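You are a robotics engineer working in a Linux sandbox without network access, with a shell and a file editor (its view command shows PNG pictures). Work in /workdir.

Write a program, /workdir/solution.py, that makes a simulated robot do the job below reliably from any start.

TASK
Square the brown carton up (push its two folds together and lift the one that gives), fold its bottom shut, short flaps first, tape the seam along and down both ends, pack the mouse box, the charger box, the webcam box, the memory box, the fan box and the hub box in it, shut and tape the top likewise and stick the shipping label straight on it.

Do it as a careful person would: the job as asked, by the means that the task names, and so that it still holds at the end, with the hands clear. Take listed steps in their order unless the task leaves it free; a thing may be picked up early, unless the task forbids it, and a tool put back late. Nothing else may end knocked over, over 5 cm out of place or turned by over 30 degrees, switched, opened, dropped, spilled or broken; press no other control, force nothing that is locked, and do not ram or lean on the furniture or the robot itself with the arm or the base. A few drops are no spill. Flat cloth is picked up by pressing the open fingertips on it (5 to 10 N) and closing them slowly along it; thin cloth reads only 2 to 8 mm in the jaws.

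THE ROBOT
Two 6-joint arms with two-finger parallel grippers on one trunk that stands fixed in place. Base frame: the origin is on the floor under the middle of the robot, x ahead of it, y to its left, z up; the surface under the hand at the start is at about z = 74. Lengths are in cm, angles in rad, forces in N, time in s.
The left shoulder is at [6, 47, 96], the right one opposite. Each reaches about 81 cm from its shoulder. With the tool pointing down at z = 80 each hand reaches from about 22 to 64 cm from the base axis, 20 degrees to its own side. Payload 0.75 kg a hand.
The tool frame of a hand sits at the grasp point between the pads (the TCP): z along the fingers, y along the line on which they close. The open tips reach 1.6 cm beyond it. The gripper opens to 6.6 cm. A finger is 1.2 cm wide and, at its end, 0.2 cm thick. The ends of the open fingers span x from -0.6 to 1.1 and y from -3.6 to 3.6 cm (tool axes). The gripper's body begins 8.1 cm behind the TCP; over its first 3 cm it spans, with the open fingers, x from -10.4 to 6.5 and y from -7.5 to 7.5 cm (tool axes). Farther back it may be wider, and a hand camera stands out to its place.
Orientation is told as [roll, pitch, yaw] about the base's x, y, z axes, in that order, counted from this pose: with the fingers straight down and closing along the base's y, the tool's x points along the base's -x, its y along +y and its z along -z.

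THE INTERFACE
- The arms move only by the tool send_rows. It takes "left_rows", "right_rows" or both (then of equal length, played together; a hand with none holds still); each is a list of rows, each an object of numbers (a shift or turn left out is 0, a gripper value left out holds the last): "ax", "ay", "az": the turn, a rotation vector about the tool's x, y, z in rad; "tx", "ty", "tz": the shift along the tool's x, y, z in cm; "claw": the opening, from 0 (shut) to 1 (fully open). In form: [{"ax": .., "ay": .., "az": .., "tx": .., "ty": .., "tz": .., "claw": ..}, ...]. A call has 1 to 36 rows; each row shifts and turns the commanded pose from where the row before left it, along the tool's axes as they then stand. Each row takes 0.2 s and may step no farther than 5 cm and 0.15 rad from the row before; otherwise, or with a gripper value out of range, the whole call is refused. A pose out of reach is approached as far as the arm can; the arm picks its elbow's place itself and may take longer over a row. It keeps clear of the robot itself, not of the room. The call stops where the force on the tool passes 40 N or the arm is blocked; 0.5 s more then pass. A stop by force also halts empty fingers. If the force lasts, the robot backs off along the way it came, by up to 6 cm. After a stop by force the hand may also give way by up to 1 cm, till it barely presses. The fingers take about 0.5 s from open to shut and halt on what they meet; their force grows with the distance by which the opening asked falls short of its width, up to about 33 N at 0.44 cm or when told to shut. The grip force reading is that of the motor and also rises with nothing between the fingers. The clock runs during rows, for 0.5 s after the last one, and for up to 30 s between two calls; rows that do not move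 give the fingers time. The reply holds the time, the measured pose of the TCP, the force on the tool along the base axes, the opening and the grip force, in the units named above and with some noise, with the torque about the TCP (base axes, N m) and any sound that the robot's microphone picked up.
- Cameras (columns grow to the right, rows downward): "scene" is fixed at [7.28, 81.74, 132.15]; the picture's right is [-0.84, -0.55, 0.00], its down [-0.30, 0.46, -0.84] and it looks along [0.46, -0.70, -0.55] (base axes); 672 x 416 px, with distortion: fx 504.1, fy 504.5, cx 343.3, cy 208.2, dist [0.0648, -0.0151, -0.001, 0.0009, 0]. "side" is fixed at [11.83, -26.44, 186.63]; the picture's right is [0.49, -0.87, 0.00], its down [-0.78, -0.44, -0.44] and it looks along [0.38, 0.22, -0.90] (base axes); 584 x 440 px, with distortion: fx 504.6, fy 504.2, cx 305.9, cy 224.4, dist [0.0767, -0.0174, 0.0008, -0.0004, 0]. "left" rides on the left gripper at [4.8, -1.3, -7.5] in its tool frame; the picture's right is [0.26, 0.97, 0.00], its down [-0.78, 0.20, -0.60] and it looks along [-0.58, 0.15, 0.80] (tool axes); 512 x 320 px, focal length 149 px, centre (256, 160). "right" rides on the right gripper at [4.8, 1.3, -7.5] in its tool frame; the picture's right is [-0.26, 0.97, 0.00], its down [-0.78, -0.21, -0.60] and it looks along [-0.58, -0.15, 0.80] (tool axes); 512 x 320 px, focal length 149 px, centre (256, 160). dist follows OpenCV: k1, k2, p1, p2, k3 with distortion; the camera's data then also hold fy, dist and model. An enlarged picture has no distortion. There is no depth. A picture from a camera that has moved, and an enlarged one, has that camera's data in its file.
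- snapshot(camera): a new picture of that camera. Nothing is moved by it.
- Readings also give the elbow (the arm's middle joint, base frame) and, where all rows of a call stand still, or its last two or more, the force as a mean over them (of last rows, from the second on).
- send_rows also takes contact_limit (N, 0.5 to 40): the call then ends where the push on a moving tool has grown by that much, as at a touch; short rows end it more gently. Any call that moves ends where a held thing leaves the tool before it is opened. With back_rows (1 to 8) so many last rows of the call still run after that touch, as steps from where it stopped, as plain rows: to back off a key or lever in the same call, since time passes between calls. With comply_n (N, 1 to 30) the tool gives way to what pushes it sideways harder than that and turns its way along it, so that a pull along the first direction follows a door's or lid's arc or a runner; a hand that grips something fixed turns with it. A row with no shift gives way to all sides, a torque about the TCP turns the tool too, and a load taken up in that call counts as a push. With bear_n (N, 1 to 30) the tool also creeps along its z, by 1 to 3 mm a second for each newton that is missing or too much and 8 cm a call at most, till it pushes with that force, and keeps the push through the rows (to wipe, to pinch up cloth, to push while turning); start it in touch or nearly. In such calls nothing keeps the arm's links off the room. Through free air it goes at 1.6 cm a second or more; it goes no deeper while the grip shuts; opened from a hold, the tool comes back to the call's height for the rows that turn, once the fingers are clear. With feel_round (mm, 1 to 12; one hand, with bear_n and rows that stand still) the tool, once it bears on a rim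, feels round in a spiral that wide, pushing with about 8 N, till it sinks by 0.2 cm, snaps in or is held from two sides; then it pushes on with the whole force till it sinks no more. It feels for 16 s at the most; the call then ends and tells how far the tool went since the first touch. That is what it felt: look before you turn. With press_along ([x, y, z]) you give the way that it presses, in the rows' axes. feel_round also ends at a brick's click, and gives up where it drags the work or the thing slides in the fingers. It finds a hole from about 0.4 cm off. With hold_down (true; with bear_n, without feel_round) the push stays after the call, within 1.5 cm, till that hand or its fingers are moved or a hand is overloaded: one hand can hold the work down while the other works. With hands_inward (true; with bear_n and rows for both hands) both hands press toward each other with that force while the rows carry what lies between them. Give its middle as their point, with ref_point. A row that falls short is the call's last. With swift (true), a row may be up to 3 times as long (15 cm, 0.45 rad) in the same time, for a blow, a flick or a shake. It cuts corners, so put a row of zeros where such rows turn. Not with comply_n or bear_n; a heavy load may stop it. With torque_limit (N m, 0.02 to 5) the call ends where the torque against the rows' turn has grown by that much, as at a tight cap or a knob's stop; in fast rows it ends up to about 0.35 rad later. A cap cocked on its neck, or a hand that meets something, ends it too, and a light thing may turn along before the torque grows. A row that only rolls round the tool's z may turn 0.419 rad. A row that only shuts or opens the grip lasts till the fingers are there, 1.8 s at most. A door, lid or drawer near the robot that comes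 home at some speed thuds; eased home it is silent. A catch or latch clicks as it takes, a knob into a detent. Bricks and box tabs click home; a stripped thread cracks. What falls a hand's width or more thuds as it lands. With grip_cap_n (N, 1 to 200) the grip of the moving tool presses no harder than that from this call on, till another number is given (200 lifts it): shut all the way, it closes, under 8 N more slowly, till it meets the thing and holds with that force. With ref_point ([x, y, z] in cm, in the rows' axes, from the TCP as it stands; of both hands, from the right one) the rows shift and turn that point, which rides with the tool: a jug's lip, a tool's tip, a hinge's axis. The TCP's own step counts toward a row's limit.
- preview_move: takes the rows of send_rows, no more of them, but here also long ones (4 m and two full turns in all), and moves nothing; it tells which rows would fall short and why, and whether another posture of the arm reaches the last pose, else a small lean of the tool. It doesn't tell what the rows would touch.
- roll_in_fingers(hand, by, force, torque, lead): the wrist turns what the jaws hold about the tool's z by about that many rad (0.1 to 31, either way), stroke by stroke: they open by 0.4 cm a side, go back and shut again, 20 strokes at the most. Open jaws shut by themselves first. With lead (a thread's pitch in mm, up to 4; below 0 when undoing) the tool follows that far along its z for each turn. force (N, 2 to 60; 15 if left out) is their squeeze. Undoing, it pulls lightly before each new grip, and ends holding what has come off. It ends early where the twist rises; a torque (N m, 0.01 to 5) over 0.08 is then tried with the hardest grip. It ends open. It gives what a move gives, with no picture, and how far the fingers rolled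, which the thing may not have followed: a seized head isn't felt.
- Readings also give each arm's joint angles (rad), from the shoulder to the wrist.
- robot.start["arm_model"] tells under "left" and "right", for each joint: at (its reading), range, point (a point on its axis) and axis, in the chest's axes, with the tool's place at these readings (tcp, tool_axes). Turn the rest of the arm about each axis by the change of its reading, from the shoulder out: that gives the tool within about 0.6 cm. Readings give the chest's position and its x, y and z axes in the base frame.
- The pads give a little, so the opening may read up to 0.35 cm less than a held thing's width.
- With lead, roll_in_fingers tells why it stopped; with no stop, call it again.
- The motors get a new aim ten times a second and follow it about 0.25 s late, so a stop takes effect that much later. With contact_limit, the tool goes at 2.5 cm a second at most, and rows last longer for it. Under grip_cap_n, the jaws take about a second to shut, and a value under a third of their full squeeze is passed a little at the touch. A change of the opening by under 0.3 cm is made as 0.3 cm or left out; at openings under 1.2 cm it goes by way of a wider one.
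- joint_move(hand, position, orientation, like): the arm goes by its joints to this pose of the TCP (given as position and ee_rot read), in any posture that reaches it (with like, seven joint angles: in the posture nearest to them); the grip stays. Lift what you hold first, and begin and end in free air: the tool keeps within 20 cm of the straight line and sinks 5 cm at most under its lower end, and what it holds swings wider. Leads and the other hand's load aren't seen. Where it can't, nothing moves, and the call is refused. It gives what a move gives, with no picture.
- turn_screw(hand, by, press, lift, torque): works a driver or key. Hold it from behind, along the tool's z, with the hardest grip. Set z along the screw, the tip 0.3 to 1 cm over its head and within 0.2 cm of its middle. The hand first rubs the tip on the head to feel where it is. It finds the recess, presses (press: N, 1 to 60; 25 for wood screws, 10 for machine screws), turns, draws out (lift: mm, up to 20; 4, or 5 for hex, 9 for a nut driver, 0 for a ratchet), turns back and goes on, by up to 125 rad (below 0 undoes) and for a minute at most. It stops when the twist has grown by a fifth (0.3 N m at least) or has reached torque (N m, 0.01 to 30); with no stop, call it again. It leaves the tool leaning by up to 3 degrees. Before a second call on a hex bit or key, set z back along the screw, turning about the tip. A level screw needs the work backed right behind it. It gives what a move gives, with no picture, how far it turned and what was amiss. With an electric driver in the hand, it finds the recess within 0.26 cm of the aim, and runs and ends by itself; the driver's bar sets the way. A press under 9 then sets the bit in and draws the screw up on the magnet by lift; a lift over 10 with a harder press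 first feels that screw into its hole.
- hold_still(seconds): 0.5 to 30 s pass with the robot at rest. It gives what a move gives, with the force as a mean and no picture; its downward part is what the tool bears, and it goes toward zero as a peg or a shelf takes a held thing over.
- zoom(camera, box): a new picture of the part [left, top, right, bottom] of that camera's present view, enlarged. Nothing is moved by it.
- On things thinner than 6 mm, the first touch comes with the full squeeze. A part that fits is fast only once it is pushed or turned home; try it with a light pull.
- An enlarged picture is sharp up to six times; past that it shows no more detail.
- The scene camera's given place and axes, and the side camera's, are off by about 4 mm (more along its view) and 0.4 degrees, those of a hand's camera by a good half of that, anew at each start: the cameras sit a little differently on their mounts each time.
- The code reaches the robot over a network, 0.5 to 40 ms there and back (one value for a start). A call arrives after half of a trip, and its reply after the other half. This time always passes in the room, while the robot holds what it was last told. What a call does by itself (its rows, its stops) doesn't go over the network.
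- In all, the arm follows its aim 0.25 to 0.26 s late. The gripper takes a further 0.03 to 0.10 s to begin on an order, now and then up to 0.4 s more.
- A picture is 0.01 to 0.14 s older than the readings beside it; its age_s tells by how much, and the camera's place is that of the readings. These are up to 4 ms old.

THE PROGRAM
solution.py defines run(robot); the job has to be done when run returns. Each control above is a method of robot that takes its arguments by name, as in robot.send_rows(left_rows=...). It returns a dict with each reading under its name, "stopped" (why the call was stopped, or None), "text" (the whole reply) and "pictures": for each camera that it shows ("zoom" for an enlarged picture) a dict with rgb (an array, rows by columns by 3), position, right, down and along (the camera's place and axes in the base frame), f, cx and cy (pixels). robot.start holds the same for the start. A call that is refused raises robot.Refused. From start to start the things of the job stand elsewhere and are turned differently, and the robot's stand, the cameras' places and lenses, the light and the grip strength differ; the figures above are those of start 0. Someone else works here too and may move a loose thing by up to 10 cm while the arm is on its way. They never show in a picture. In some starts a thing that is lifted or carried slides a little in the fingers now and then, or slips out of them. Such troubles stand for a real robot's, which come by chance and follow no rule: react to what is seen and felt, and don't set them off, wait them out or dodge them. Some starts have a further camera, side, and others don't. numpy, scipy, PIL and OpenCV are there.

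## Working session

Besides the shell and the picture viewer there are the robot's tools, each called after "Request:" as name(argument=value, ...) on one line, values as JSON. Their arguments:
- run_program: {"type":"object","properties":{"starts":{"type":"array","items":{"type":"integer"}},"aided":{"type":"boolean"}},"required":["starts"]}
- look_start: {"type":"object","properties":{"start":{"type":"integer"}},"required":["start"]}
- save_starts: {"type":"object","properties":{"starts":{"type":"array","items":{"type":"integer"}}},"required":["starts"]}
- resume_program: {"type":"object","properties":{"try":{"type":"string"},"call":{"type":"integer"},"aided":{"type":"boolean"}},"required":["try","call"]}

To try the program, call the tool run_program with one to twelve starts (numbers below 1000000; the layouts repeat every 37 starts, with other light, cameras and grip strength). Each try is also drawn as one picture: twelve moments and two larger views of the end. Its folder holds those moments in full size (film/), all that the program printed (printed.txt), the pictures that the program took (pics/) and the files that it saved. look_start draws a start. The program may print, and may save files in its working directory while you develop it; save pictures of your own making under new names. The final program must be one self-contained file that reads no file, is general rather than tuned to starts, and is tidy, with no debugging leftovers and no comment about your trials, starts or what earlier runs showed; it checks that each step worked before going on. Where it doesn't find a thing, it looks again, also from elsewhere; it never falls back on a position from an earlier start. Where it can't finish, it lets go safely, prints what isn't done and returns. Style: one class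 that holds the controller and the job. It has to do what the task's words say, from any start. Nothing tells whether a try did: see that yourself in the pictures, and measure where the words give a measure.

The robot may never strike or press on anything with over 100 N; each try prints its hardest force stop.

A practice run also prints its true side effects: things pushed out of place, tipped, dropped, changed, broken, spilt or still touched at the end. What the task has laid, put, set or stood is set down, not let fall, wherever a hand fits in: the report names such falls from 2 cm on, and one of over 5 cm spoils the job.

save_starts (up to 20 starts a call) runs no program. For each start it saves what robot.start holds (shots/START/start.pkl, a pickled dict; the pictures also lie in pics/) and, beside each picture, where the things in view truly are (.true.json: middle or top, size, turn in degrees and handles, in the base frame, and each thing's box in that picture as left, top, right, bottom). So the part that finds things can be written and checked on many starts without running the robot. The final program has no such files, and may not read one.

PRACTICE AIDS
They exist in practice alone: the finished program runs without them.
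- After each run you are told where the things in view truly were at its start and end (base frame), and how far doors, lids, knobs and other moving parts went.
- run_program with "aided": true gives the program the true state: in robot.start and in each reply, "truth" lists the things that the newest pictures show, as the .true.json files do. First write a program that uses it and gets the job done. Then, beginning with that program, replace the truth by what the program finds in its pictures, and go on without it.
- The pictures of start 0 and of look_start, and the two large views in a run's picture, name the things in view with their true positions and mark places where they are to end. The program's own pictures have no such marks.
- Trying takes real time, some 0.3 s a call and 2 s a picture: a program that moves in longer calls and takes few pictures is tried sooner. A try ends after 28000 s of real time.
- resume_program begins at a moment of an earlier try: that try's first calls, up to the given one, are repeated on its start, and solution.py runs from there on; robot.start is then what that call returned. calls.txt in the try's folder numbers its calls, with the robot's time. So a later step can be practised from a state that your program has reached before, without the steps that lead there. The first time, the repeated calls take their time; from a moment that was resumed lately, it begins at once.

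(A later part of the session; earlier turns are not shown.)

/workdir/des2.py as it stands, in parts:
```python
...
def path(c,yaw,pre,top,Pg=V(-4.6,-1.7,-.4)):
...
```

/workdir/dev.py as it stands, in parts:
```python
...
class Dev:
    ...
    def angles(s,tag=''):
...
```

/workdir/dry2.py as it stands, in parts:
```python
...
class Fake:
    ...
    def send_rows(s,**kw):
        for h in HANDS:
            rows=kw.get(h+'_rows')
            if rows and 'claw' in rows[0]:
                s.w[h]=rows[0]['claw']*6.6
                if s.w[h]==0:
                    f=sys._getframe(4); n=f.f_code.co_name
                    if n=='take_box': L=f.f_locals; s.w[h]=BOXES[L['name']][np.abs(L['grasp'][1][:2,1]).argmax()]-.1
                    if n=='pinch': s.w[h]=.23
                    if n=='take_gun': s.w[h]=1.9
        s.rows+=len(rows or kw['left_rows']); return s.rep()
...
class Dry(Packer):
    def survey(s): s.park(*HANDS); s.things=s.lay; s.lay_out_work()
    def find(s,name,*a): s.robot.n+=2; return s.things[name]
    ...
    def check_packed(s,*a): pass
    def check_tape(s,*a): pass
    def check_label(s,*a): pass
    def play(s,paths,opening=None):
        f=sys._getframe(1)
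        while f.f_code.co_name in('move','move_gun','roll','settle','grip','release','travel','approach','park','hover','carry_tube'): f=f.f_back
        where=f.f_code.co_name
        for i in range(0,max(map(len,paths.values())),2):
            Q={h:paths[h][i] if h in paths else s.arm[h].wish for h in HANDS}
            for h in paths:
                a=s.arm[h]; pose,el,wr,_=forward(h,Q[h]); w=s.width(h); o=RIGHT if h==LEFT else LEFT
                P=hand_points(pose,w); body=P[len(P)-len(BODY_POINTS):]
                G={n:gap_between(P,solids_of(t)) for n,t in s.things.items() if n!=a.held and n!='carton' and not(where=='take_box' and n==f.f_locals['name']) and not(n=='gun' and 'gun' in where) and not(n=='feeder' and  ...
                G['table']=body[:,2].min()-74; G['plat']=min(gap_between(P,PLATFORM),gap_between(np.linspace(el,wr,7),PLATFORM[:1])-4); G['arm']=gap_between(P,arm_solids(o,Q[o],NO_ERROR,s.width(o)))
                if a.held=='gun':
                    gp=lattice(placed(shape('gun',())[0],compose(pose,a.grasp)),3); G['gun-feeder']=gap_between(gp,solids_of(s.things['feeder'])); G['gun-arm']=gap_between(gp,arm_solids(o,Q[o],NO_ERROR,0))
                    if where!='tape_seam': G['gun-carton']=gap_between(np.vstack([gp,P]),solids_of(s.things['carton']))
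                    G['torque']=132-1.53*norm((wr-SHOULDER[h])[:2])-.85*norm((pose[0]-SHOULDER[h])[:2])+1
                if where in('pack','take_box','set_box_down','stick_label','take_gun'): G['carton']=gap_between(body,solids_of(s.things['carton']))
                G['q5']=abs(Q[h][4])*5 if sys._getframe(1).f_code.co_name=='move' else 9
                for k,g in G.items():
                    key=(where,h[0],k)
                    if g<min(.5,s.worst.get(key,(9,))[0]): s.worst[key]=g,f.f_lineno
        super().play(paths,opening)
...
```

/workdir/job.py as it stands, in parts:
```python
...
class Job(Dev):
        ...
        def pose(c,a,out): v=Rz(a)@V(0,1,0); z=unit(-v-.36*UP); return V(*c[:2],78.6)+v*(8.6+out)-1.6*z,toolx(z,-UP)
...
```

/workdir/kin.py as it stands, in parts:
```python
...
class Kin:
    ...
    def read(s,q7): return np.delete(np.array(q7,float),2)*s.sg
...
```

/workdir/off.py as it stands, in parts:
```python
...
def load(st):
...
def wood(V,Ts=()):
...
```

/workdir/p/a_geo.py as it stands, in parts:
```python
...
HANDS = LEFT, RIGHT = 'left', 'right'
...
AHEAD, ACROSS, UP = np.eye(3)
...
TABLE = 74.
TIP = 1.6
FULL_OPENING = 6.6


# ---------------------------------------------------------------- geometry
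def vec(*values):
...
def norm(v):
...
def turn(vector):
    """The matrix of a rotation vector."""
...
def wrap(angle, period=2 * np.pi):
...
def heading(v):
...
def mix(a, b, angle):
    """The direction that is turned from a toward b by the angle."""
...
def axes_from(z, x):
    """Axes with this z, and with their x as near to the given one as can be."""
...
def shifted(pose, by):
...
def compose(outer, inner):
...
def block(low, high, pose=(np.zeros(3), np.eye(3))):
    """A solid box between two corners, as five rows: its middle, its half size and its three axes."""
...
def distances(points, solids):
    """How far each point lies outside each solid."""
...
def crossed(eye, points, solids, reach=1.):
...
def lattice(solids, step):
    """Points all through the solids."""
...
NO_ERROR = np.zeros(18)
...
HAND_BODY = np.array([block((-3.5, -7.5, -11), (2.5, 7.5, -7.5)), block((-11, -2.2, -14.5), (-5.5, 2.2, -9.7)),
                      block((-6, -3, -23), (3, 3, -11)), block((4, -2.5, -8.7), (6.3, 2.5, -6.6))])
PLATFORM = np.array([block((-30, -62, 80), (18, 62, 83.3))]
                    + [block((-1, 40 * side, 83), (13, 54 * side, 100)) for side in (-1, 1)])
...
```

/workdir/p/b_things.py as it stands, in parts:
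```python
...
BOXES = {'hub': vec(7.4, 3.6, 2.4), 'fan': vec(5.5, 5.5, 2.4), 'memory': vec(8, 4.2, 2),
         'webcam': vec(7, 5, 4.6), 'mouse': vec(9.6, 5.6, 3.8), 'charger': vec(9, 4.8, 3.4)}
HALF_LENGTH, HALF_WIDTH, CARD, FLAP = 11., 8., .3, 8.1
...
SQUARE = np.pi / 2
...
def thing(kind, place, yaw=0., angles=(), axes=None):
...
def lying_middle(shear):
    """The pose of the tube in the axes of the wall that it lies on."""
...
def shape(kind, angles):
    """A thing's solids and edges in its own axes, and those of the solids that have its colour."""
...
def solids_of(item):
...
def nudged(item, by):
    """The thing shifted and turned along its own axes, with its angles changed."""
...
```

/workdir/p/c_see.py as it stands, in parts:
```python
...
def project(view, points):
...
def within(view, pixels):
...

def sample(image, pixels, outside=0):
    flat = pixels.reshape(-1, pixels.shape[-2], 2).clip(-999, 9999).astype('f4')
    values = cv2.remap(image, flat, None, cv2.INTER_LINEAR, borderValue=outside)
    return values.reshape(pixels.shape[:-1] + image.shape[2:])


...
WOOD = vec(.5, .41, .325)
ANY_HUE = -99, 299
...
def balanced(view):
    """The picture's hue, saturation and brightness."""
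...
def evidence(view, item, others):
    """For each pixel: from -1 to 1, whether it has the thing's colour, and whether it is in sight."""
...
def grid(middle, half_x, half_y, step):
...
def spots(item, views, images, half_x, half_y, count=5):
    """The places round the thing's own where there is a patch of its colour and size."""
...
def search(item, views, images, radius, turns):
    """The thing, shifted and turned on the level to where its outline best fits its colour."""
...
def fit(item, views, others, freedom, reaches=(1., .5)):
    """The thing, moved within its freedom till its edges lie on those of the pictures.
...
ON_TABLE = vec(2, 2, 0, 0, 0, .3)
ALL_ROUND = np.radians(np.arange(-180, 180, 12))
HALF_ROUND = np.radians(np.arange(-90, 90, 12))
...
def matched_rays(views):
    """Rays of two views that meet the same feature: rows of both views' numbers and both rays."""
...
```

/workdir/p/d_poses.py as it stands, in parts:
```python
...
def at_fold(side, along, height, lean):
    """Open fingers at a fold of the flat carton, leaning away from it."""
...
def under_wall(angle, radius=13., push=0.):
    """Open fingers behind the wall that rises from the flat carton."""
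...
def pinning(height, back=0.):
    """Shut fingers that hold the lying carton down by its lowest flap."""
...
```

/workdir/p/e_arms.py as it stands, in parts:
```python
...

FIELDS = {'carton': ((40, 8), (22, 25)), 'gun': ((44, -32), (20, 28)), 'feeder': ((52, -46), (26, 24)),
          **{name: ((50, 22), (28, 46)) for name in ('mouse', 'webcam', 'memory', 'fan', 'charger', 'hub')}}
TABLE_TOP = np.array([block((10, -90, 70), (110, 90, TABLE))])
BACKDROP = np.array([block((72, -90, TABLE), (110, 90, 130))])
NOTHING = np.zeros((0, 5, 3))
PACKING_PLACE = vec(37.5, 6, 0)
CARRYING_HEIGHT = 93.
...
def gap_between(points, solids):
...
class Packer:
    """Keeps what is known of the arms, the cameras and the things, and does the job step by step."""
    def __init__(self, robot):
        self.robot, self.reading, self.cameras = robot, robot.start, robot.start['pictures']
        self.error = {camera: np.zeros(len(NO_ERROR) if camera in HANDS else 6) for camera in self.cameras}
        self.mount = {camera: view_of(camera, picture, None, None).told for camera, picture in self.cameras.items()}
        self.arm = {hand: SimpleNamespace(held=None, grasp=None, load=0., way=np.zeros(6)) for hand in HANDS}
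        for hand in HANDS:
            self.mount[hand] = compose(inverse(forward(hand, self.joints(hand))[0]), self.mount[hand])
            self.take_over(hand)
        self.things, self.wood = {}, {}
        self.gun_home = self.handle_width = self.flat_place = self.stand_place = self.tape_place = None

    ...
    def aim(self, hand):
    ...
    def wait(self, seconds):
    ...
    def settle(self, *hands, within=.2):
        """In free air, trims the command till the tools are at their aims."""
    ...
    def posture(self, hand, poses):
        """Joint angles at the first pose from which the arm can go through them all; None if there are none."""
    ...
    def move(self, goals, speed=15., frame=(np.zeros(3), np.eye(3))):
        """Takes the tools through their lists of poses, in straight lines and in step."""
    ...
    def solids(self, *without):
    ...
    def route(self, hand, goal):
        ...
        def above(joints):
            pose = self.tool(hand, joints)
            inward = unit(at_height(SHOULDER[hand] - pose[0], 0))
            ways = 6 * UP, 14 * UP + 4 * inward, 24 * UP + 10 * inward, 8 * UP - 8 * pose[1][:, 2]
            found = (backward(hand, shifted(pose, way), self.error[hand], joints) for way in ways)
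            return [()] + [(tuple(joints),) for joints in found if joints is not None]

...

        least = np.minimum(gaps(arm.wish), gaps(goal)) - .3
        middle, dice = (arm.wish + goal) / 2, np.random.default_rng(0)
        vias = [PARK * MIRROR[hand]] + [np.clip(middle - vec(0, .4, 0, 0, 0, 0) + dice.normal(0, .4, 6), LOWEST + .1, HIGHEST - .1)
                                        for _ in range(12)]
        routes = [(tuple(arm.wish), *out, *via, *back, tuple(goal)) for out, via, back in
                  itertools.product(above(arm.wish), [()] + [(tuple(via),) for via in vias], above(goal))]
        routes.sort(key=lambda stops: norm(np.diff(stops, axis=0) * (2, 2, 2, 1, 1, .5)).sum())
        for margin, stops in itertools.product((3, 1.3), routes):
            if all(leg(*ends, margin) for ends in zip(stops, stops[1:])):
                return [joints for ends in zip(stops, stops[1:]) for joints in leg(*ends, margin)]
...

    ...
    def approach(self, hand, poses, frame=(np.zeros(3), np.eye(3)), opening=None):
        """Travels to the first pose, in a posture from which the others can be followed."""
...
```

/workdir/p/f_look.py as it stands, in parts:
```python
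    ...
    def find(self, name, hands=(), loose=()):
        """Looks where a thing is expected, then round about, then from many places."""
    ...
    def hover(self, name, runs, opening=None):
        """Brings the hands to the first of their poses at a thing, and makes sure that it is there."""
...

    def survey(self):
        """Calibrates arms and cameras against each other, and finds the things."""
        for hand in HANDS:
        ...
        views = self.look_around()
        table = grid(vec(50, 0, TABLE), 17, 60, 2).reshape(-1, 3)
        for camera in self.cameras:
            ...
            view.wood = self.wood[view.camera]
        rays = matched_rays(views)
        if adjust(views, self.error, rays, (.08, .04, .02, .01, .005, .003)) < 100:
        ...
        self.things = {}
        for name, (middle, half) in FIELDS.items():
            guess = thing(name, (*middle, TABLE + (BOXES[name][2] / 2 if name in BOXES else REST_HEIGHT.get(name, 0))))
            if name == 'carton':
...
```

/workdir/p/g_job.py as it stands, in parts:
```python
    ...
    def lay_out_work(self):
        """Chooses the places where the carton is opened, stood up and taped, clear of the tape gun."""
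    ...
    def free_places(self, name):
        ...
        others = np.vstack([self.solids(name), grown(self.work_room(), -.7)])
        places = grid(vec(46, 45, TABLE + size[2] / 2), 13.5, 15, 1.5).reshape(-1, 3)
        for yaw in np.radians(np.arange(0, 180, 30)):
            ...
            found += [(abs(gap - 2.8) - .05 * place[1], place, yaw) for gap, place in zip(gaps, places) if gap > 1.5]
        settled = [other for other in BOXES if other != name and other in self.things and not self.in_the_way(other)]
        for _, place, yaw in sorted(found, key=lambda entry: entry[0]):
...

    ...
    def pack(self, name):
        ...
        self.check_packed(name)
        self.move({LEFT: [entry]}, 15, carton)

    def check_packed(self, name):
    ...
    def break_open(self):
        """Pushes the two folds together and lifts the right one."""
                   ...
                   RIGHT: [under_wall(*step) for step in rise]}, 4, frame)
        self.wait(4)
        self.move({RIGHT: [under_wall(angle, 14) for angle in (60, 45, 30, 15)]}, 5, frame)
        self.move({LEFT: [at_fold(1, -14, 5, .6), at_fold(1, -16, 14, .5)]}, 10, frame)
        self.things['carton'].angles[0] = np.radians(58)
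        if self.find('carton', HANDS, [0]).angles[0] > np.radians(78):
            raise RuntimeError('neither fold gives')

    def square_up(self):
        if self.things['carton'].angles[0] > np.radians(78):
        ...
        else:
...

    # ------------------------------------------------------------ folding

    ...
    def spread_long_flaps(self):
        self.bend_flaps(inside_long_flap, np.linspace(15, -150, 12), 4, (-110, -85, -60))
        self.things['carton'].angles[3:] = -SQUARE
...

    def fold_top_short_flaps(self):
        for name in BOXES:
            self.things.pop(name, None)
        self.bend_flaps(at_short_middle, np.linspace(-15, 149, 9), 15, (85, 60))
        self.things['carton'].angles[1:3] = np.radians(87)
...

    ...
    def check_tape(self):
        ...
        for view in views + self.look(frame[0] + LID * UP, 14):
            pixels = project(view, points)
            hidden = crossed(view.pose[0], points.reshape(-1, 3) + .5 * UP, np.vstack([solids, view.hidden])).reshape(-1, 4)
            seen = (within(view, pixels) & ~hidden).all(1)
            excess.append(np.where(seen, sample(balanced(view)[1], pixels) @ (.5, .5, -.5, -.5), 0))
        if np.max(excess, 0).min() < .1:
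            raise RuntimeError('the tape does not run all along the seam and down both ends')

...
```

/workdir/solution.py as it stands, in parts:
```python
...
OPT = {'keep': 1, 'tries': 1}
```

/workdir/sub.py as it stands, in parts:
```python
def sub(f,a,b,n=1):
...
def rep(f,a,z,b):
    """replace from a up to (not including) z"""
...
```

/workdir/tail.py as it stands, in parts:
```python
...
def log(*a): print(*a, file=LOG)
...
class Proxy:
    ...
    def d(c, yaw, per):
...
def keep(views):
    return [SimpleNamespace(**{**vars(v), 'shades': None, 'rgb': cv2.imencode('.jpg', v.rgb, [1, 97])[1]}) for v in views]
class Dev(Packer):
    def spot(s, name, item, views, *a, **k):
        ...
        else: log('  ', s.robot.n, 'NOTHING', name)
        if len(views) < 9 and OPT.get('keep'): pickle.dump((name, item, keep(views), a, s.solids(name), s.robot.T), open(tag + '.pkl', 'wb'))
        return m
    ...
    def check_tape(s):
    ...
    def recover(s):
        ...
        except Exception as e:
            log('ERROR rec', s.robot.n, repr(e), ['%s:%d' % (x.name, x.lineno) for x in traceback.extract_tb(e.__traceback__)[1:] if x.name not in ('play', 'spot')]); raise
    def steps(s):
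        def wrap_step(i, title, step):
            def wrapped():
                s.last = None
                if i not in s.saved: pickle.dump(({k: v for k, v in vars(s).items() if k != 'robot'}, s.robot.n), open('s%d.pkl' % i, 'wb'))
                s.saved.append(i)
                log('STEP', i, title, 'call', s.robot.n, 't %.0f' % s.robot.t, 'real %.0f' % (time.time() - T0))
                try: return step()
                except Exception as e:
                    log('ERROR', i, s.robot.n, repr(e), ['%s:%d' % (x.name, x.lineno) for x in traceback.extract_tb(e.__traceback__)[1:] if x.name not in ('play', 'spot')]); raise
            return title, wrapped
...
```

```bash
cd /workdir && du -sh runs/083_*; ls runs/083_*/*.pkl | sed -E 's/.*_//' | sort | uniq -c | sort -rn | head -12; grep -E "spot|MISS|gauge" runs/083_start8/log.txt | sed -n 11,200p | sed -E 's/ +/ /g; s/(tube|crate|lying) \[[^]]*\] yaw [-0-9.]+//; s/(spot|MISS) (hub|fan|memory|webcam|mouse|charger) [a-z]+ \[[^]]*\] yaw [-0-9.]+/\1 \2/; s/ [a-z]{3}=(-?0|90|1)\b//g; s/\| ([a-z_]+):[0-9]+ ([a-z_]+):[0-9]+.*/\1 \2/' | grep -v "gauge gun" | cut -c1-150
```

```text
62M	runs/083_start0
72M	runs/083_start2
599M	runs/083_start3
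64M	runs/083_start5
168M	runs/083_start8
     54 carton.pkl
     21 webcam.pkl
     19 mouse.pkl
     19 memory.pkl
     19 hub.pkl
     18 held.pkl
     13 fan.pkl
     12 gun.pkl
     11 charger.pkl
      9 feeder.pkl
      1 start8/s9.pkl
      1 start8/s8.pkl
 68 spot webcam q1.00 c0.70 moved 0.3 | err [-0.01 -0.02 0. ] -0.5 tilt 0 set_box_down move_box
 72 spot mouse q0.99 c0.82 moved 0.0 | err [-0.08 0.13 0. ] -0.3 tilt 0 hover take_box
 89 spot mouse q1.00 c0.80 moved 0.5 | err [-0.01 0.08 0. ] -0.1 tilt 0 set_box_down move_box
 93 spot memory q0.99 c0.77 moved 0.1 | err [-0.05 0.01 0. ] 0.2 tilt 0 hover take_box
 108 spot memory q1.00 c0.74 moved 0.2 | err [-0.09 0.04 0. ] 0.7 tilt 0 set_box_down move_box
 114 spot carton  [88. 0. 0. 0. 0.] q0.74 c0.72 moved 0.1 | err [-0.11 0.1 -0.2 ] -0.2 baw=178 lew=2 hover drag_carton
 122 spot carton  [88. 0. 0. 0. 0.] q0.72 c0.72 moved 0.7 | err [-0.05 0.09 -0.2 ] -0.5 baw=178 lew=2 drag_carton break_open
 128 spot carton  [88. 0. 0. 0. 0.] q0.77 c0.57 moved 0.1 | err [ 0.03 0.13 -0.2 ] -0.1 baw=178 lew=2 riw=2 hover break_open
 142 spot carton  [60. 0. 0. 0. 0.] q0.78 c0.72 moved 0.9 | err [-0.04 0.09 -0.2 ] -0.4 baw=151 lew=29 riw=29 break_open square_up
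 147 spot carton  [60. 0. 0. 0. 0.] q0.81 c0.61 moved 0.0 | err [-0.06 0.1 -0.2 ] -0.5 baw=151 lew=29 riw=29 hover square_up
 157 spot carton  [-1. 0. 0. 0. 0.] q0.84 c0.63 moved 1.4 | err [-0.16 0.1 -0.2 ] 0.3 baw=89 lew=91 riw=91 | square_up:1389
 163 spot carton  [-1. 0. 0. 0. 0.] q0.82 c0.56 moved 0.0 | err [-0.14 0.1 0. ] 0.3 baw=89 lew=91 riw=91 hover pinch
 176 MISS carton  [4. 0. 0. 0. 0.] q0.65 c0.44 moved 0.7 | err [-0.23 -1.71 0. ] 0.9 baw=100 lew=80 riw=80 | stand_up:1431
 179 spot carton  [5. 0. 0. 0. 0.] q0.69 c0.43 moved 0.9 | err [-0.14 -1.33 0. ] 0.9 baw=100 lew=80 riw=80 | stand_up:1431
 183 spot carton  [5. 0. 0. 0. 0.] q0.71 c0.55 moved 1.1 | err [-0.16 -0.15 0. ] 0.2 baw=100 lew=80 riw=80 hover pinch
 199 spot carton  [ 3. 0. 86. 0. 0.] q0.93 c0.58 moved 1.5 | err [-0.04 0.22 -0.01] -0.1 bat=-1 baw=92 leb=86 lew=88 riw=88 fold_short_flap fold_botto
 206 spot carton  [ 3. 0. 86. 0. 0.] q0.94 c0.65 moved 0.0 | err [-0.05 0.12 -0.02] -0.1 baw=92 leb=86 lew=88 riw=88 hover pinch
 221 spot carton  [ 2. 86. 86. 0. 0.] q0.90 c0.66 moved 0.1 | err [-0.14 0.2 0.06] -0.2 baw=92 leb=86 lew=88 rib=85 riw=88 fold_short_flap fold_bottom
 229 spot carton  [ 2. 86. 86. 0. 0.] q0.93 c0.68 moved 0.2 | err [-0.14 0.12 0. ] -0.3 baw=92 leb=85 lew=88 rib=85 riw=88 | fold_bottom_short_flaps:1
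 235 spot carton  [ 2. 86. 86. 0. 0.] q0.94 c0.79 moved 0.0 | err [-0.16 0.16 0. ] -0.3 baw=92 leb=85 lew=88 rib=85 riw=88 hover close_long_flaps
 245 spot carton  [ 0. 90. 90. 89. 89.] q0.93 c0.71 moved 0.1 | err [-0.26 0.13 0. ] 0.2 bab=88 bat=-1 frt=2 close_long_flaps tape_seam
 249 spot gun gun [ 44.71 -27.24 76.9 ] yaw -0.5 q0.93 c0.45 moved 0.1 | err [-0.19 0.26 0. ] -0.5 tilt 0 hover take_gun
 259 spot carton  [ 0. 90. 90. 89. 89.] q0.96 c0.73 moved 0.0 | err [-0.23 0.1 0. ] 0.1 bab=88 | tape_seam:1685
 313 spot gun gun [ 44.71 -26.58 76.9 ] yaw -0.4 q0.93 c0.49 moved 0.7 | err [-0.19 0.22 0. ] -0.4 tilt 0 put_gun_back tape_seam
 315 spot carton  [ 0. 90. 90. 89. 89.] q0.88 c0.60 moved 1.6 | err [-0.22 0.16 0. ] 0.2 | tape_seam:1701
 329 spot carton  [ 0. 90. 90. 89. 89.] q0.81 c0.64 moved 0.0 | err [-0.22 0.16 0. ] 0.1 hover turn_over
 351 spot carton  [0. 0. 0. 0. 0.] q0.93 c0.62 moved 0.5 | err [-0.22 0.1 0. ] -0.3 | turn_over:1516
 357 spot carton  [0. 0. 0. 0. 0.] q0.95 c0.71 moved 0.0 | err [-0.24 0.13 0. ] -0.3 hover bend_flaps
 368 spot carton  [ 0. 0. 0. -87. -91.] q0.95 c0.63 moved 0.1 | err [-0.23 0.17 0. ] -0.3 bat=-87 frt=-91 | spread_long_flaps:1532
 371 spot hub q1.00 c0.78 moved 0.0 | err [-0.09 0.02 0. ] -0.6 tilt 0 | pack:1277
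 375 spot hub q0.99 c0.57 moved 0.0 | err [-0.07 -0.01 0. ] -0.4 tilt 0 hover take_box
 385 spot carton  [ 0. 0. 0. -87. -91.] q0.95 c0.59 moved 0.0 | err [-0.25 0.15 0. ] -0.3 bat=-87 | pack:1287
 389 gauge hub slid [-0.06 -0. 0.22] [-0.1 5. -0.4] w 3.50 | err [-0.29 -0.02 0.17] -1.9 tilt 25 | pack:1289
 399 spot hub q1.00 c0.38 moved 0.1 | err [-0.16 0.09 0.1 ] -0.0 tilt 0 check_packed pack
 402 spot fan q0.85 c0.65 moved 0.2 | err [-0.27 -0.04 0. ] 5.6 tilt 0 | pack:1277
 406 spot fan q0.96 c0.65 moved 0.2 | err [-0.08 0.02 0. ] -1.0 tilt 0 hover take_box
 417 spot carton  [ 0. 0. 0. -87. -91.] q0.96 c0.53 moved 0.0 | err [-0.26 0.14 0. ] -0.4 bat=-87 | pack:1287
 421 gauge fan slid [-0.23 -0.01 -0.2 ] [ 0.1 -0.5 -0.2] w 5.40 | err [-0.08 -0.07 -0.13] 0.4 tilt 25 | pack:1289
 431 spot fan q0.89 c0.47 moved 1.4 | err [-0.82 0.06 0.1 ] 0.1 tilt 0 check_packed pack
 434 spot memory q1.00 c0.77 moved 0.0 | err [-0.05 0.02 0. ] -0.1 tilt 0 | pack:1277
 438 spot memory q0.99 c0.72 moved 0.1 | err [0.01 0.02 0. ] -0.1 tilt 0 hover take_box
 447 spot carton  [ 0. 0. 0. -87. -91.] q0.94 c0.50 moved 0.0 | err [-0.22 0.16 0. ] -0.3 bat=-87 | pack:1287
 451 gauge memory slid [ 0.04 -0.03 -0. ] [ 0.7 0.6 -0.4] w 4.03 | err [-0.12 0.18 -0.08] -0.3 tilt 25 | pack:1289
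 460 MISS memory q0.60 c0.20 moved 2.7 | err [ 2.59 -0.34 0.1 ] -18.4 tilt 0 check_packed pack
 463 spot webcam q1.00 c0.69 moved 0.0 | err [-0.02 0.01 0. ] -0.4 tilt 0 | pack:1277
 467 spot webcam q0.99 c0.70 moved 0.0 | err [0.02 0. 0. ] -0.6 tilt 0 hover take_box
 478 spot carton  [ 0. 0. 0. -87. -91.] q0.96 c0.58 moved 0.0 | err [-0.23 0.16 0. ] -0.3 bat=-87 | pack:1287
 482 gauge webcam slid [-0.07 -0.06 -0.12] [-0.1 -0.4 0.3] w 4.94 | err [-0.16 0.08 -0.04] -1.1 tilt 15 | pack:1289
 492 spot webcam q0.88 c0.38 moved 0.1 | err [-0.19 0.11 0.1 ] -0.2 tilt 0 check_packed pack
 495 spot mouse q1.00 c0.77 moved 0.0 | err [-0.02 0.07 0. ] 0.0 tilt 0 | pack:1277
 499 spot mouse q0.95 c0.84 moved 0.1 | err [0.06 0.07 0. ] -0.5 tilt 0 hover take_box
 510 spot carton  [ 0. 0. 0. -87. -91.] q0.94 c0.49 moved 0.8 | err [-0.17 0.22 0. ] -0.1 bat=-87 | pack:1287
 514 gauge mouse slid [ 0.01 -0.04 -0.08] [-0.1 0.4 0.2] w 5.43 | err [-0.15 0.16 -0.14] -1.0 tilt 1 | pack:1289
 524 spot mouse q0.97 c0.56 moved 0.1 | err [-0.15 0.11 0.2 ] -0.6 tilt 0 check_packed pack
 527 spot charger q0.99 c0.58 moved 0.0 | err [-0.08 0.11 0. ] 0.0 tilt 0 | pack:1277
 531 spot charger q1.00 c0.56 moved 0.0 | err [-0.05 0.09 0. ] 0.1 tilt 0 hover take_box
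 541 spot carton  [ 0. 0. 0. -87. -91.] q0.95 c0.53 moved 0.0 | err [-0.17 0.21 0. ] -0.1 bat=-87 | pack:1287
 545 gauge charger slid [-0.01 -0.04 -0.02] [ 0.2 0.2 -0.1] w 4.75 | err [-0.25 0.15 -0.05] -0.5 tilt 1 | pack:1289
 555 spot charger q0.92 c0.64 moved 0.3 | err [-0.11 0.01 -0.3 ] -2.2 tilt 8 check_packed pack
 562 spot carton  [ 0. 0. 0. -87. -91.] q0.91 c0.59 moved 0.0 | err [-0.19 0.17 0. ] -0.2 bat=-87 frt=-91 hover bend_flaps
 572 spot carton  [ 0. 87. 86. -87. -91.] q0.92 c0.66 moved 0.0 | err [-0.19 0.09 0. ] -0.1 bat=-87 frt=-90 let=87 rit=87 | fold_top_short_flaps:1539
 578 spot carton  [ 0. 87. 86. -87. -91.] q0.93 c0.44 moved 0.0 | err [-0.16 0.14 0. ] 0.0 bat=-87 frt=-90 let=87 rit=87 hover shove_to_tape_place
 585 spot carton  [ 0. 87. 86. -87. -91.] q0.92 c0.41 moved 0.4 | err [-0.24 0.19 0. ] 0.5 bat=-87 let=87 rit=87 | shove_to_tape_place:1550
 591 spot carton  [ 0. 87. 86. -87. -91.] q0.93 c0.59 moved 0.1 | err [-0.2 0.25 0. ] 0.7 bat=-87 frt=-90 let=87 rit=87 hover close_long_flaps
 601 spot carton  [-0. 90. 90. 89. 91.] q0.93 c0.62 moved 0.3 | err [-0.15 0.1 0. ] -0.6 bat=88 close_long_flaps tape_seam
 605 spot gun gun [ 44.7 -26.59 76.9 ] yaw -0.4 q0.94 c0.59 moved 0.0 | err [-0.2 0.21 0. ] -0.4 tilt 0 hover take_gun
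 616 spot carton  [-0. 90. 90. 89. 91.] q0.96 c0.61 moved 0.0 | err [-0.14 0.1 0. ] -0.5 bat=88 | tape_seam:1685
 671 spot gun gun [ 44.52 -26.69 76.9 ] yaw -0.3 q0.93 c0.64 moved 0.6 | err [-0.18 0.21 0. ] -0.3 tilt 0 put_gun_back tape_seam
 673 spot carton  [-0. 90. 90. 89. 91.] q0.82 c0.57 moved 0.3 | err [-0.13 0.16 0. ] 0.3 | tape_seam:1701
 685 spot feeder feeder [ 53.15 -42.32 81.5 ] yaw 0.1 q0.90 c0.75 moved 0.0 | err [-0.35 0.18 0. ] 0.1 hover stick_label
 695 spot carton  [-0. 90. 90. 89. 91.] q0.82 c0.55 moved 0.0 | err [-0.14 0.17 0. ] 0.3 | stick_label:1727
 711 spot carton  [-0. 90. 90. 89. 91.] q0.85 c0.50 moved 0.0 | err [-0.14 0.13 0. ] 0.3 check_label stick_label
 713 spot label label [38.78 -9.05 84.55] yaw 0.4 q1.00 c0.71 moved 0.5 | err [-0.22 0.15 0.05] 0.4 check_label stick_label
```

```bash
cd /workdir && rm runs/083_start3/s*.pkl; cat > /tmp/e.py <<'EOF'
import sys; sys.path.insert(0,'/workdir')
from sub import sub, rep
sub('c', "(ANY_HUE, (-1, .17), (0, 9))]", "(ANY_HUE, (-1, .17), (0, .7))]")
rep('c', "def best_match(item", "# ---------------------------------------------------------------- calibration", '''def polished(match, views, others, freedom):
    """The best of the fits that begin a little off this one."""
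    sizes = np.r_[[.8] * 3, [.09] * 3, [.2] * len(match.angles)]
    hops = [hop * times for hop in np.diag(sizes)[freedom > .05 * sizes] for times in ((1, -1, 2, -2) if hop[6:].any() else (1, -1))]
    for _ in range(3):
        if match.quality > .94:
            break
        other = max((fit(nudged(match, hop), views, others, freedom) for hop in hops), key=lambda other: other.quality)
        if other.quality < match.quality + .02:
            break
        match = other
    return match


def best_match(item, views, others, freedom, half=None):
    """The thing as the pictures show it, near its own place or, with a half size, in a field round that."""
    images = [evidence(view, item, others) for view in views]
    radius, little = 2.5 if item.kind in BOXES else 4, np.radians(np.arange(-16, 17, 4))

    def rated(match):
        match.colour = search(match, views, images, 0, [0])[1]
        return match.quality + match.colour

    guesses = [item, search(item, views, images, radius, little)[0]] if half is None else []
    for place in () if half is None else spots(item, views, images, *half):
        near = [i for i, view in enumerate(views) if within(view, project(view, place))] or [0]
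        some = [views[i] for i in near], [images[i] for i in near]
        guess = search(thing(item.kind, place, 0, item.angles, item.pose[1]), *some, 2 * radius, ALL_ROUND if item.kind == 'gun' else HALF_ROUND)[0]
        guesses.append(search(guess, *some, radius, little)[0])
    matches = sorted((fit(guess, views, others, freedom) for guess in guesses), key=rated)[-1:]
    return max(matches + [polished(match, views, others, freedom) for match in matches], key=rated, default=None)


''')
rep('f', "        if half is None:\n            turns", "    def find(", '''        match = best_match(item, views, self.solids(name), freedom, half)
        return match if match and match.quality > .5 and match.quality + match.colour > 1.1 else None

''')
EOF
python3 /tmp/e.py; cat > x/vt.py <<'EOF'
"""./px vt RUNGLOB PATTERN [shift]: replays saved spot calls"""
from off import *
def views_of(V):
    for v in V:
        v.rgb=cv2.imdecode(v.rgb,1); v.shades=np.log(v.rgb.astype('f4')+30)
    return V
def error(name,m,T):
    k={'gun':'red tape gun','feeder':'shipping label','label':'shipping label','carton':'brown carton'}.get(name,name+' box')
    if k not in T: return None
    t=T[k]; c=m.pose[0]; a=0
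    if name=='carton':
        if m.kind!='lying': c=min([compose(m.pose,(s*HALF_WIDTH*mix(ACROSS,AHEAD,m.angles[0])+s*.15*ACROSS,np.eye(3)))[0] for s in (1,-1)],key=lambda c:norm(c-t['centre']))
        w=T.get('brown carton left wall'); a=abs(90-w['now'])-abs(np.degrees(m.angles[0])) if w else 0
    return norm((c-t['centre'])[:2]),np.degrees(wrap(heading(m.pose[1][:,0])-np.radians(t['yaw']),SQUARE)),a
def freedom_of(item,loose):
    axes=np.abs(item.pose[1].T); return np.r_[axes@ON_TABLE[:3],axes@ON_TABLE[3:],[.1*(i in loose) for i in range(len(item.angles))]]
if __name__=='__main__':
    shift=float(sys.argv[3]) if len(sys.argv)>3 else 0; rng=np.random.default_rng(1); R=[]; t0=time.time()
    for f in sorted(glob.glob(f'runs/{sys.argv[1]}/f*_{sys.argv[2]}.pkl')):
        if 'held' in f: continue
        name,item,V,a,others,T=pickle.load(open(f,'rb')); V=views_of(V); half,loose=(list(a)+[None,()][len(a):])[:2]
        if shift:
            if half is not None: continue
            item=thing(item.kind,item.pose[0]+shift*mix(AHEAD,ACROSS,rng.uniform(0,7)),0,item.angles,turn(UP*rng.uniform(-.5,.5))@item.pose[1])
        m=best_match(item,V,others,freedom_of(item,loose),half)
        e=error(name,m,T) if m else None
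        if e is None: continue
        good=e[0]<.8 and abs(e[1])<3.5 and abs(e[2])<4; R.append((name in BOXES,good,m.quality,m.colour))
        if (good and (m.quality+m.colour<1.3)) or (not good and (m.quality+m.colour>.9 or not shift)): print(f[5:-4],'good' if good else 'BAD','q%.2f c%.2f'%(m.quality,m.colour),np.round(e,1),half or '')
    R=np.array(R); print(len(R),'good',R[:,1].sum(),'%.0fs'%(time.time()-t0))
EOF
(./px vt '083_start[025]' '*' > /tmp/a.txt & ./px vt '083_start8' '*' > /tmp/b.txt; wait); cat /tmp/a.txt /tmp/b.txt
```

```text
083_start0/f0124_hub good q1.00 c0.12 [ 0.1 -0.1  0. ] 
083_start0/f0127_hub BAD q0.58 c0.28 [ 3.2 -9.9  0. ] (13, 13)
083_start0/f0204_hub BAD q0.74 c0.07 [ 46.2 -17.    0. ] 
083_start0/f0245_webcam good q0.79 c0.43 [0.2 2.1 0. ] 
083_start0/f0261_webcam BAD q0.85 c0.40 [0.2 5.4 0. ] 
083_start0/f0269_hub BAD q0.81 c0.03 [46.7 -9.2  0. ] 
083_start2/f0133_memory BAD q0.46 c0.09 [  5.9 -35.7   0. ] 
083_start2/f0180_carton good q0.71 c0.43 [ 0.4  0.4 -0. ] 
083_start5/f0107_hub good q1.00 c0.00 [0.4 0.5 0. ] 
083_start5/f0110_hub BAD q0.71 c0.29 [ 2.9 30.   0. ] (13, 13)
083_start5/f0183_hub good q1.00 c0.04 [0.4 0.5 0. ] 
083_start5/f0185_hub BAD q0.79 c0.08 [14.5 38.4  0. ] (13, 13)
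083_start5/f0257_hub good q1.00 c0.03 [0.4 0.5 0. ] 
083_start5/f0259_hub BAD q0.67 c0.23 [21.5 35.2  0. ] (13, 13)
96 good 88.0 33s
083_start8/f0183_carton BAD q0.74 c0.54 [ 0.7 -0.5  4.7] 
083_start8/f0431_fan BAD q0.91 c0.28 [ 0.9 -0.4  0. ] 
083_start8/f0460_memory good q0.99 c0.13 [0.2 0.8 0. ] 
68 good 66.0 33s
```

```bash
cd /workdir && cat > x/hc.py <<'EOF'
from vt import *
for f in sorted(glob.glob('runs/083_start*/f*_hub.pkl')):
    name,item,V,a,others,T=pickle.load(open(f,'rb')); V=views_of(V); t=T['hub box']
    if a and a[0] is not None or norm(item.pose[0]-t['centre'])>1: continue
    out=f[14:-8]+' y%.0f'%t['centre'][1]
    for v in V:
        H=np.dstack(balanced(v)); P=lambda L:item.pose[0]+np.array(L,float)@item.pose[1].T
        top=P([(x,y,1.2) for x in(-3.3,-1,1,3.3) for y in(-1.55,1.55)]); rim=P([(x,y,-1.2) for x in(-3,0,3) for y in(-4.3,4.3)])
        g=lambda p:np.median(sample(H.astype('f4'),project(v,p)[None])[0][within(v,project(v,p))&~crossed(v.pose[0],p,v.hidden)],0)[1:]
        out+=' | %s top %s rim %s'%(v.camera[:2],g(top),g(rim))
    print(out)
EOF
PYTHONPATH=x ./px hc 2>/dev/null | cut -c1-170
```

```text
(no output)
```

```bash
cd /workdir && sed -i "s/^if __name__=='__main__':/if sys.argv[0].endswith('vt.py'):/" x/vt.py; ./px hc 2>&1 | grep -v Warn | cut -c1-170 | tail -20
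```

```text
  return _methods._mean(a, axis=axis, dtype=dtype,
  ret = um.true_divide(
0/f0109 y40 | sc top [0.05 0.2 ] rim [0.36 0.34] | le top [0.07 0.19] rim [0.35 0.4 ] | si top [0.03 0.18] rim [0.4 0.4]
0/f0124 y60 | sc top [0.07 0.14] rim [0.05 0.71] | le top [0.08 0.17] rim [0.05 0.29] | si top [0.07 0.12] rim [0.07 0.29]
2/f0092 y15 | sc top [0.06 0.26] rim [0.34 0.41] | le top [0.07 0.25] rim [0.3  0.51] | si top [0.06 0.21] rim [0.35 0.5 ]
2/f0108 y58 | sc top [nan nan] rim [nan nan] | le top [0.05 0.29] rim [0.2  0.45] | si top [nan nan] rim [0.3  0.53]
2/f0141 y58 | sc top [nan nan] rim [nan nan] | si top [0.09 0.25] rim [0.29 0.47]
2/f0285 y58 | sc top [nan nan] rim [nan nan] | si top [0.09 0.24] rim [0.29 0.47]
5/f0091 y30 | sc top [0.04 0.22] rim [0.36 0.4 ] | le top [0.04 0.19] rim [0.35 0.41] | si top [0.02 0.18] rim [0.4  0.43]
5/f0107 y60 | sc top [0.11 0.17] rim [0.18 0.37] | le top [0.02 0.26] rim [0.03 0.56] | si top [0.03 0.16] rim [0.08 0.56]
5/f0183 y60 | sc top [0.11 0.2 ] rim [0.18 0.36] | si top [0.03 0.18] rim [0.08 0.65]
5/f0257 y60 | sc top [0.12 0.19] rim [0.18 0.37] | si top [0.04 0.18] rim [0.08 0.63]
8/f0371 y44 | sc top [0.06 0.22] rim [0.38 0.45] | si top [0.08 0.21] rim [0.37 0.45]
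8/f0375 y44 | sc top [0.02 0.19] rim [0.39 0.41] | le top [0.07 0.37] rim [0.19 0.44] | si top [0.03 0.19] rim [0.38 0.43]
8/f0399 y9 | sc top [0.35 0.54] rim [0.56 0.2 ] | le top [0.04 0.22] rim [0.29 0.45] | si top [nan nan] rim [nan nan]
```

```bash
cd /workdir && cat > x/pin.py <<'EOF'
import glob,pickle,sys
exec(''.join(open(f).read() for f in sorted(glob.glob('/workdir/p/[a-z]_*.py'))))
np.set_printoptions(precision=2,suppress=True,linewidth=170)
p=Packer.__new__(Packer); p.error={h:NO_ERROR for h in HANDS}
HB=HAND_BODY.copy(); HB[3]=block((4,-2.6,-8.7),(6.3,0,-6.6)); B=lattice(HB,1.2)
S=np.vstack([np.delete(shape('lying',vec(np.radians(a),0,0,0,0))[0],[9,10,11],0) for a in range(60,-50,-6)])
out=[]
for lean in (.7,.8,.87,.95,1.05):
 for head in (0,.2,.4,.6,.8):
  for roll in (0,.3,.6,.9,-.3,-.6,-.9):
    way=mix(ACROSS,AHEAD,head); ax=axes_from(mix(-UP,way,lean),-UP)@turn(UP*roll)
    def pin(h,back=0): return vec(-2,-12.1,h)-back*way-TIP*ax[:,2],ax
    P=pin(.3)[0]+B@ax.T; t=P[:,2].min(); c=gap_between(P,S)
    if t<.3: continue
    ok=''
    for y in (9,13,17,22):
        F=vec(44.8,y,74),turn(UP*np.radians(-100)); q=p.posture(LEFT,[compose(F,pin(8,3)),compose(F,pin(0))])
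        pl=gap_between(F[0]+P@F[1].T,PLATFORM)
        ok+=' %s/%.1f'%('-' if q is None else '%.1f'%abs(q[4]),pl)
    out.append((min(t+.6,c),lean,head,roll,t,c,ok))
for o in sorted(out)[::-1][:14]+[o for o in out if o[1:4]==(.87,.4,0)]: print('%.1f lean %.2f head %.1f roll %.1f table %.1f carton %.1f %s'%o)
EOF
./px pin
```

```text
1.1 lean 0.95 head 0.2 roll -0.6 table 0.5 carton 1.2  0.7/-0.9 0.8/-0.9 0.8/-0.9 0.8/-0.9
1.1 lean 0.95 head 0.0 roll -0.6 table 0.5 carton 2.1  0.8/-1.6 0.8/-1.6 0.8/-1.6 0.9/-1.6
0.9 lean 0.87 head 0.0 roll 0.6 table 0.5 carton 0.9  0.8/-0.6 0.8/-0.6 0.7/-0.6 0.7/-0.6
0.9 lean 0.87 head 0.0 roll -0.6 table 1.4 carton 0.9  0.8/-0.4 0.8/-0.4 0.7/-0.4 0.7/-0.4
0.7 lean 0.87 head 0.0 roll 0.9 table 0.5 carton 0.7  0.8/-0.5 0.8/-0.5 0.7/-0.5 0.7/-0.5
0.7 lean 0.87 head 0.0 roll -0.9 table 0.5 carton 0.7  0.8/-0.6 0.8/-0.6 0.7/-0.6 0.7/-0.6
0.5 lean 0.87 head 0.2 roll 0.3 table 0.4 carton 0.5  0.6/-0.1 0.7/-0.1 0.7/-0.1 0.7/-0.1
0.5 lean 0.87 head 0.2 roll -0.9 table 0.5 carton 0.5  0.6/-0.2 0.7/-0.2 0.7/-0.2 0.7/-0.2
0.5 lean 0.87 head 0.2 roll 0.6 table 0.5 carton 0.5  0.6/-0.2 0.7/-0.2 0.7/-0.2 0.7/-0.2
0.4 lean 0.87 head 0.0 roll 0.0 table 0.8 carton 0.4  0.8/-0.1 0.8/-0.1 0.7/-0.1 0.7/-0.1
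0.3 lean 0.87 head 0.0 roll 0.3 table 0.4 carton 0.3  0.8/-0.6 0.8/-0.6 0.7/-0.6 0.7/-0.6
0.3 lean 0.87 head 0.0 roll -0.3 table 1.0 carton 0.3  0.8/0.1 0.8/0.1 0.7/0.1 0.7/0.1
0.2 lean 0.87 head 0.2 roll 0.9 table 0.5 carton 0.2  0.6/-0.2 0.7/-0.2 0.7/-0.2 0.7/-0.2
0.2 lean 0.87 head 0.4 roll 0.6 table 0.5 carton 0.2  0.6/0.6 0.6/0.6 0.6/0.6 0.7/0.6
0.0 lean 0.87 head 0.4 roll 0.0 table 0.8 carton 0.0  0.6/0.7 0.6/0.7 0.6/0.7 0.7/0.7
```

```bash
cd /workdir && cat > /tmp/e.py <<'EOF'
import sys; sys.path.insert(0,'/workdir')
from sub import sub, rep
sub('c', "(ANY_HUE, (-1, .17), (0, .7))]", "(ANY_HUE, (-1, .17), (0, .45))]")
sub('c', "        return match.quality + match.colour\n", "        match.rating = match.quality + match.colour / 2\n        return match.rating\n")
sub('f', "return match if match and match.quality > .5 and match.quality + match.colour > 1.1 else None", "return match if match and match.rating > (.87 if name == 'carton' else .97) else None")
# wood end
rep('f', "        table = grid(vec(50, 0, TABLE)", "        rays = matched_rays(views)", '''        self.learn_table(views)
''')
sub('f', "    def survey(self):\n", '''    def learn_table(self, views):
        """Learns the colour that the wood has in each camera, and where it gives way to the white table on the left."""
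        def colours(points, images):
            return np.vstack([np.zeros((0, 3))] + [sample(image, project(view, points)[None])[0][in_sight(view, points)]
                                                   for view, image in images])

        for camera in self.cameras:
            seen = colours(grid(vec(50, -4, TABLE), 17, 52, 2).reshape(-1, 3), [(view, view.rgb) for view in views if view.camera == camera])
            self.wood[camera] = np.median(np.vstack([seen, 255 * WOOD]), 0)
        for view in views:
            view.wood = self.wood[view.camera]
        images = [(view, np.dstack(balanced(view))) for view in views]
        for strip in grid(vec(50, 58, TABLE), 18, 16, 1):
            self.wood_end, saturation = strip[0, 1], colours(strip, images)[:, 1]
            if np.sum(saturation < .16) > .7 * len(saturation):
                break

    def survey(self):
''')
sub('c', "def sample(image", '''def in_sight(view, points, solids=NOTHING):
    return within(view, project(view, points)) & ~crossed(view.pose[0], points, np.vstack([view.hidden, solids]))


def sample(image''')
sub('e', "NOTHING = np.zeros((0, 5, 3))\n", "")
sub('a', "FULL_OPENING = 6.6\n", "FULL_OPENING = 6.6\nNOTHING = np.zeros((0, 5, 3))\n")
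rep('e', "FIELDS = {", "TABLE_TOP =", "")
sub('e', "self.gun_home = self.handle_width = self.flat_place", "self.wood_end = self.gun_home = self.handle_width = self.flat_place")
sub('f', "        for name, (middle, half) in FIELDS.items():\n", """        fields = {'carton': ((40, 8), (22, 25)), 'gun': ((44, -32), (20, 28)), 'feeder': ((52, -46), (26, 24))}
        for name in 'mouse', 'webcam', 'memory', 'fan', 'charger', 'hub':
            fields[name] = (52, self.wood_end / 2 - 14), (24, self.wood_end / 2 + 10)
        for name, (middle, half) in fields.items():
""")
sub('g', """            pixels = project(view, points)
            hidden = crossed(view.pose[0], points.reshape(-1, 3) + .5 * UP, np.vstack([solids, view.hidden])).reshape(-1, 4)
            seen = (within(view, pixels) & ~hidden).all(1)
            excess.append(np.where(seen, sample(balanced(view)[1], pixels) @ (.5, .5, -.5, -.5), 0))
""", """            seen = in_sight(view, points.reshape(-1, 3) + .5 * UP, solids).reshape(-1, 4).all(1)
            excess.append(seen * (sample(balanced(view)[1], project(view, points)) @ (.5, .5, -.5, -.5)))
""")
# staging
rep('g', "        places = grid(vec(46, 45, TABLE", "        settled = [", '''        places = grid(vec(46, 48, TABLE + size[2] / 2), 13.5, 18, 1.5).reshape(-1, 3)
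        off_wood = np.clip(places[:, 1] + 6 - self.wood_end, 0, 6) * (3 if name == 'charger' else .3)
        for yaw in np.radians(np.arange(0, 180, 30)):
            points = lattice(solids_of(thing(name, 0 * UP, yaw)), 2.5)
            gaps = distances((places[:, None] + points).reshape(-1, 3), others).min(0).reshape(len(places), -1).min(1)
            costs = np.abs(gaps - 2.8) - .04 * np.minimum(places[:, 1], 54) + off_wood
            found += [(cost, place, yaw) for cost, gap, place in zip(costs, gaps, places) if gap > 1.5]
''')
sub('g', """        self.wait(4)
        self.move({RIGHT: [under_wall(angle, 14) for angle in (60, 45, 30, 15)]}, 5, frame)
""", """        frame = shifted(frame, min(0, self.stand_place[1] + 11 - frame[0][1]) * ACROSS)
        self.move({LEFT: [at_fold(1, -11, 2, .7)], RIGHT: [under_wall(*rise[-1])]}, 4, frame)
        self.wait(3)
        self.move({RIGHT: [under_wall(angle, 14) for angle in (60, 45, 30, 21)]}, 5, frame)
""")
sub('g', "        self.things['carton'].angles[0] = np.radians(58)\n", "        self.things['carton'].pose, self.things['carton'].angles[0] = frame, np.radians(58)\n")
rep('g', "    def square_up(self):", "    # ------------------------------------------------------------ folding", '''    def bend_past_square(self, push):
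        """Pins the lying carton down, and holds its wall at this angle till the creases have set."""
        frame = self.hover('carton', {LEFT: [pinning(8, 3), pinning(0)]}, 0)
        self.move({LEFT: [pinning(4, 2), pinning(2)]}, 8, frame)
        self.settle(LEFT, within=.3)
        self.move({LEFT: [pinning(-.2)]}, 3, frame)
        sweep = [under_wall(angle) for angle in np.linspace(80 - np.degrees(self.things['carton'].angles[0]), push, 16)]
        self.approach(RIGHT, sweep, frame, FULL_OPENING)
        self.move({RIGHT: sweep}, 8, frame)
        self.wait(6)
        self.move({RIGHT: [under_wall(angle) for angle in np.linspace(push, 60, 10)]}, 8, frame)
        self.move({LEFT: [pinning(2), pinning(6, 3), pinning(20, 3)], RIGHT: [under_wall(55, radius) for radius in (14, 17, 22)]}, 8, frame)
        self.things['carton'].angles[0] = 0

    def square_up(self):
        if self.things['carton'].angles[0] > np.radians(78):
            self.break_open()
        push = 138.
        for _ in range(5):
            self.bend_past_square(push)
            carton = self.find('carton', [RIGHT], [0])
            if carton.angles[0] < np.radians(2.5):
                place, axes = compose(carton.pose, lying_middle(carton.angles[0]))
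                self.things['carton'] = thing('tube', place, 0, carton.angles, axes)
                return
            push += min(np.degrees(carton.angles[0]), 6)
        raise RuntimeError('the carton does not stay square')

''')
sub('e', "ways = 6 * UP, 14 * UP + 4 * inward, 24 * UP + 10 * inward, 8 * UP - 8 * pose[1][:, 2]", "ways = 6 * UP, 14 * UP + 4 * inward, 24 * UP + 10 * inward, 8 * UP - 8 * pose[1][:, 2], 10 * UP - 3 * inward")
sub('e', "itertools.product((3, 1.3), routes)", "itertools.product((3, 1.3, .2), routes)")
sub('g', """        for name in BOXES:
            self.things.pop(name, None)
        self.bend""", "        self.bend")
sub('g', "        self.move({LEFT: [entry]}, 15, carton)\n", "        del self.things[name]\n        self.move({LEFT: [entry]}, 15, carton)\n")
s=open('/workdir/tail.py').read()
s=s.replace("        if len(views) < 9 and OPT.get('keep'): pickle.dump((name, item, keep(views), a, s.solids(name), s.robot.T), open(tag + '.pkl', 'wb'))",
"        if (len(views) < 9 or not m) and OPT.get('keep'): pickle.dump((name, bare(item), keep(views), a, s.solids(name), s.robot.T), open(tag + '.pkl', 'wb'))")
s=s.replace("class Dev(Packer):", "def bare(it): return thing(it.kind, it.pose[0], 0, it.angles, it.pose[1])\ndef dump(s, f): pickle.dump(({**{k: v for k, v in vars(s).items() if k not in ('robot', 'last')}, 'things': {n: bare(t) for n, t in s.things.items()}}, s.robot.n), open(f, 'wb'))\nclass Dev(Packer):")
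s=s.replace("pickle.dump(({k: v for k, v in vars(s).items() if k != 'robot'}, s.robot.n), open('s%d.pkl' % i, 'wb'))", "dump(s, 's%d.pkl' % i)")
s=s.replace("                    log('ERROR', i,", "                    dump(s, 'e%d.pkl' % s.robot.n); log('ERROR', i,").replace("            log('ERROR rec',", "            dump(s, 'e%d.pkl' % s.robot.n); log('ERROR rec',")
s=s.replace("log('STEP', i, title,", "log('STEP', i, title, 'wood_end %s y0 %.0f' % (s.wood_end, s.flat_place[0][1]) if i == 1 else '',")
open('/workdir/tail.py','w').write(s)
s=open('/workdir/dry2.py').read()
s=s.replace("s.things=s.lay; s.lay_out_work()", "s.things=s.lay; s.wood_end=62; s.lay_out_work()").replace("s.w[h]=1.9","s.w[h]=2.1")
s=s.replace("    def check_tape(s,*a): pass", """    def check_tape(s,*a): pass
    def feel_roller(s): pass
    def tape_end(s,side,tilt,torque):
        s.roll(6,(13.3*side,-3.3-.8*side,tilt)); free=s.aim(RIGHT); tw=lambda r:compose(shifted(free,r*UP-1.9*side*AHEAD),(0*UP,turn(UP*side*.5)))
        pose=s.things['gun'].pose; s.move({RIGHT:[tw(r) for r in ((0,-.5,3) if side>0 else (0,1.5,-2.3))]+[shifted(free,(4.5 if side>0 else 1.2)*UP)]})
    def attempt(s,*a):
        for f in a: f()
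        return True""")
s=s.replace("if where!='tape_seam':","if where not in('tape_seam','tape_end'):").replace("'carry_tube')","'carry_tube','<listcomp>')")
open('/workdir/dry2.py','w').write(s)
EOF
python3 /tmp/e.py; time ./dryall
```

```text
6 ok y0 18  set_box_down/l/plat:-0.7@1275
9 ok y0 22  tape_seam/r/torque:-5.4@1715 tape_end/r/torque:-6.2@33
12 ok y0 19  tape_end/r/torque:0.2@33
14 FAIL a pose is out of reach @ ['attempt:36', 'stick_label:1756', 'move:957'] y0 10  
18 FAIL a pose is out of reach @ ['attempt:36', 'stick_label:1756', 'move:957'] y0 13  
19 ok y0 21  clamp_and_turn/r/gun:0.0@1534
20 ok y0 16  tape_end/r/torque:0.3@34
27 ok y0 19  tape_seam/r/torque:-2.3@1715 tape_end/r/torque:-3.1@33
28 ok y0 17  break_open/r/gun:0.4@1389 bend_past_square/l/plat:0.5@1415
29 ok y0 15  stick_label/r/carton:-0.0@1758
30 ok y0 25  tape_seam/r/torque:-4.6@1715 tape_end/r/torque:-5.4@34 clamp_and_turn/r/gun:-0.4@1534 turn_over/r/feeder:0.2@1546
31 FAIL a pose is out of reach @ ['attempt:36', 'stick_label:1756', 'move:957'] y0 9  
real	4m40.040s
user	8m54.196s
sys	0m3.543s
```

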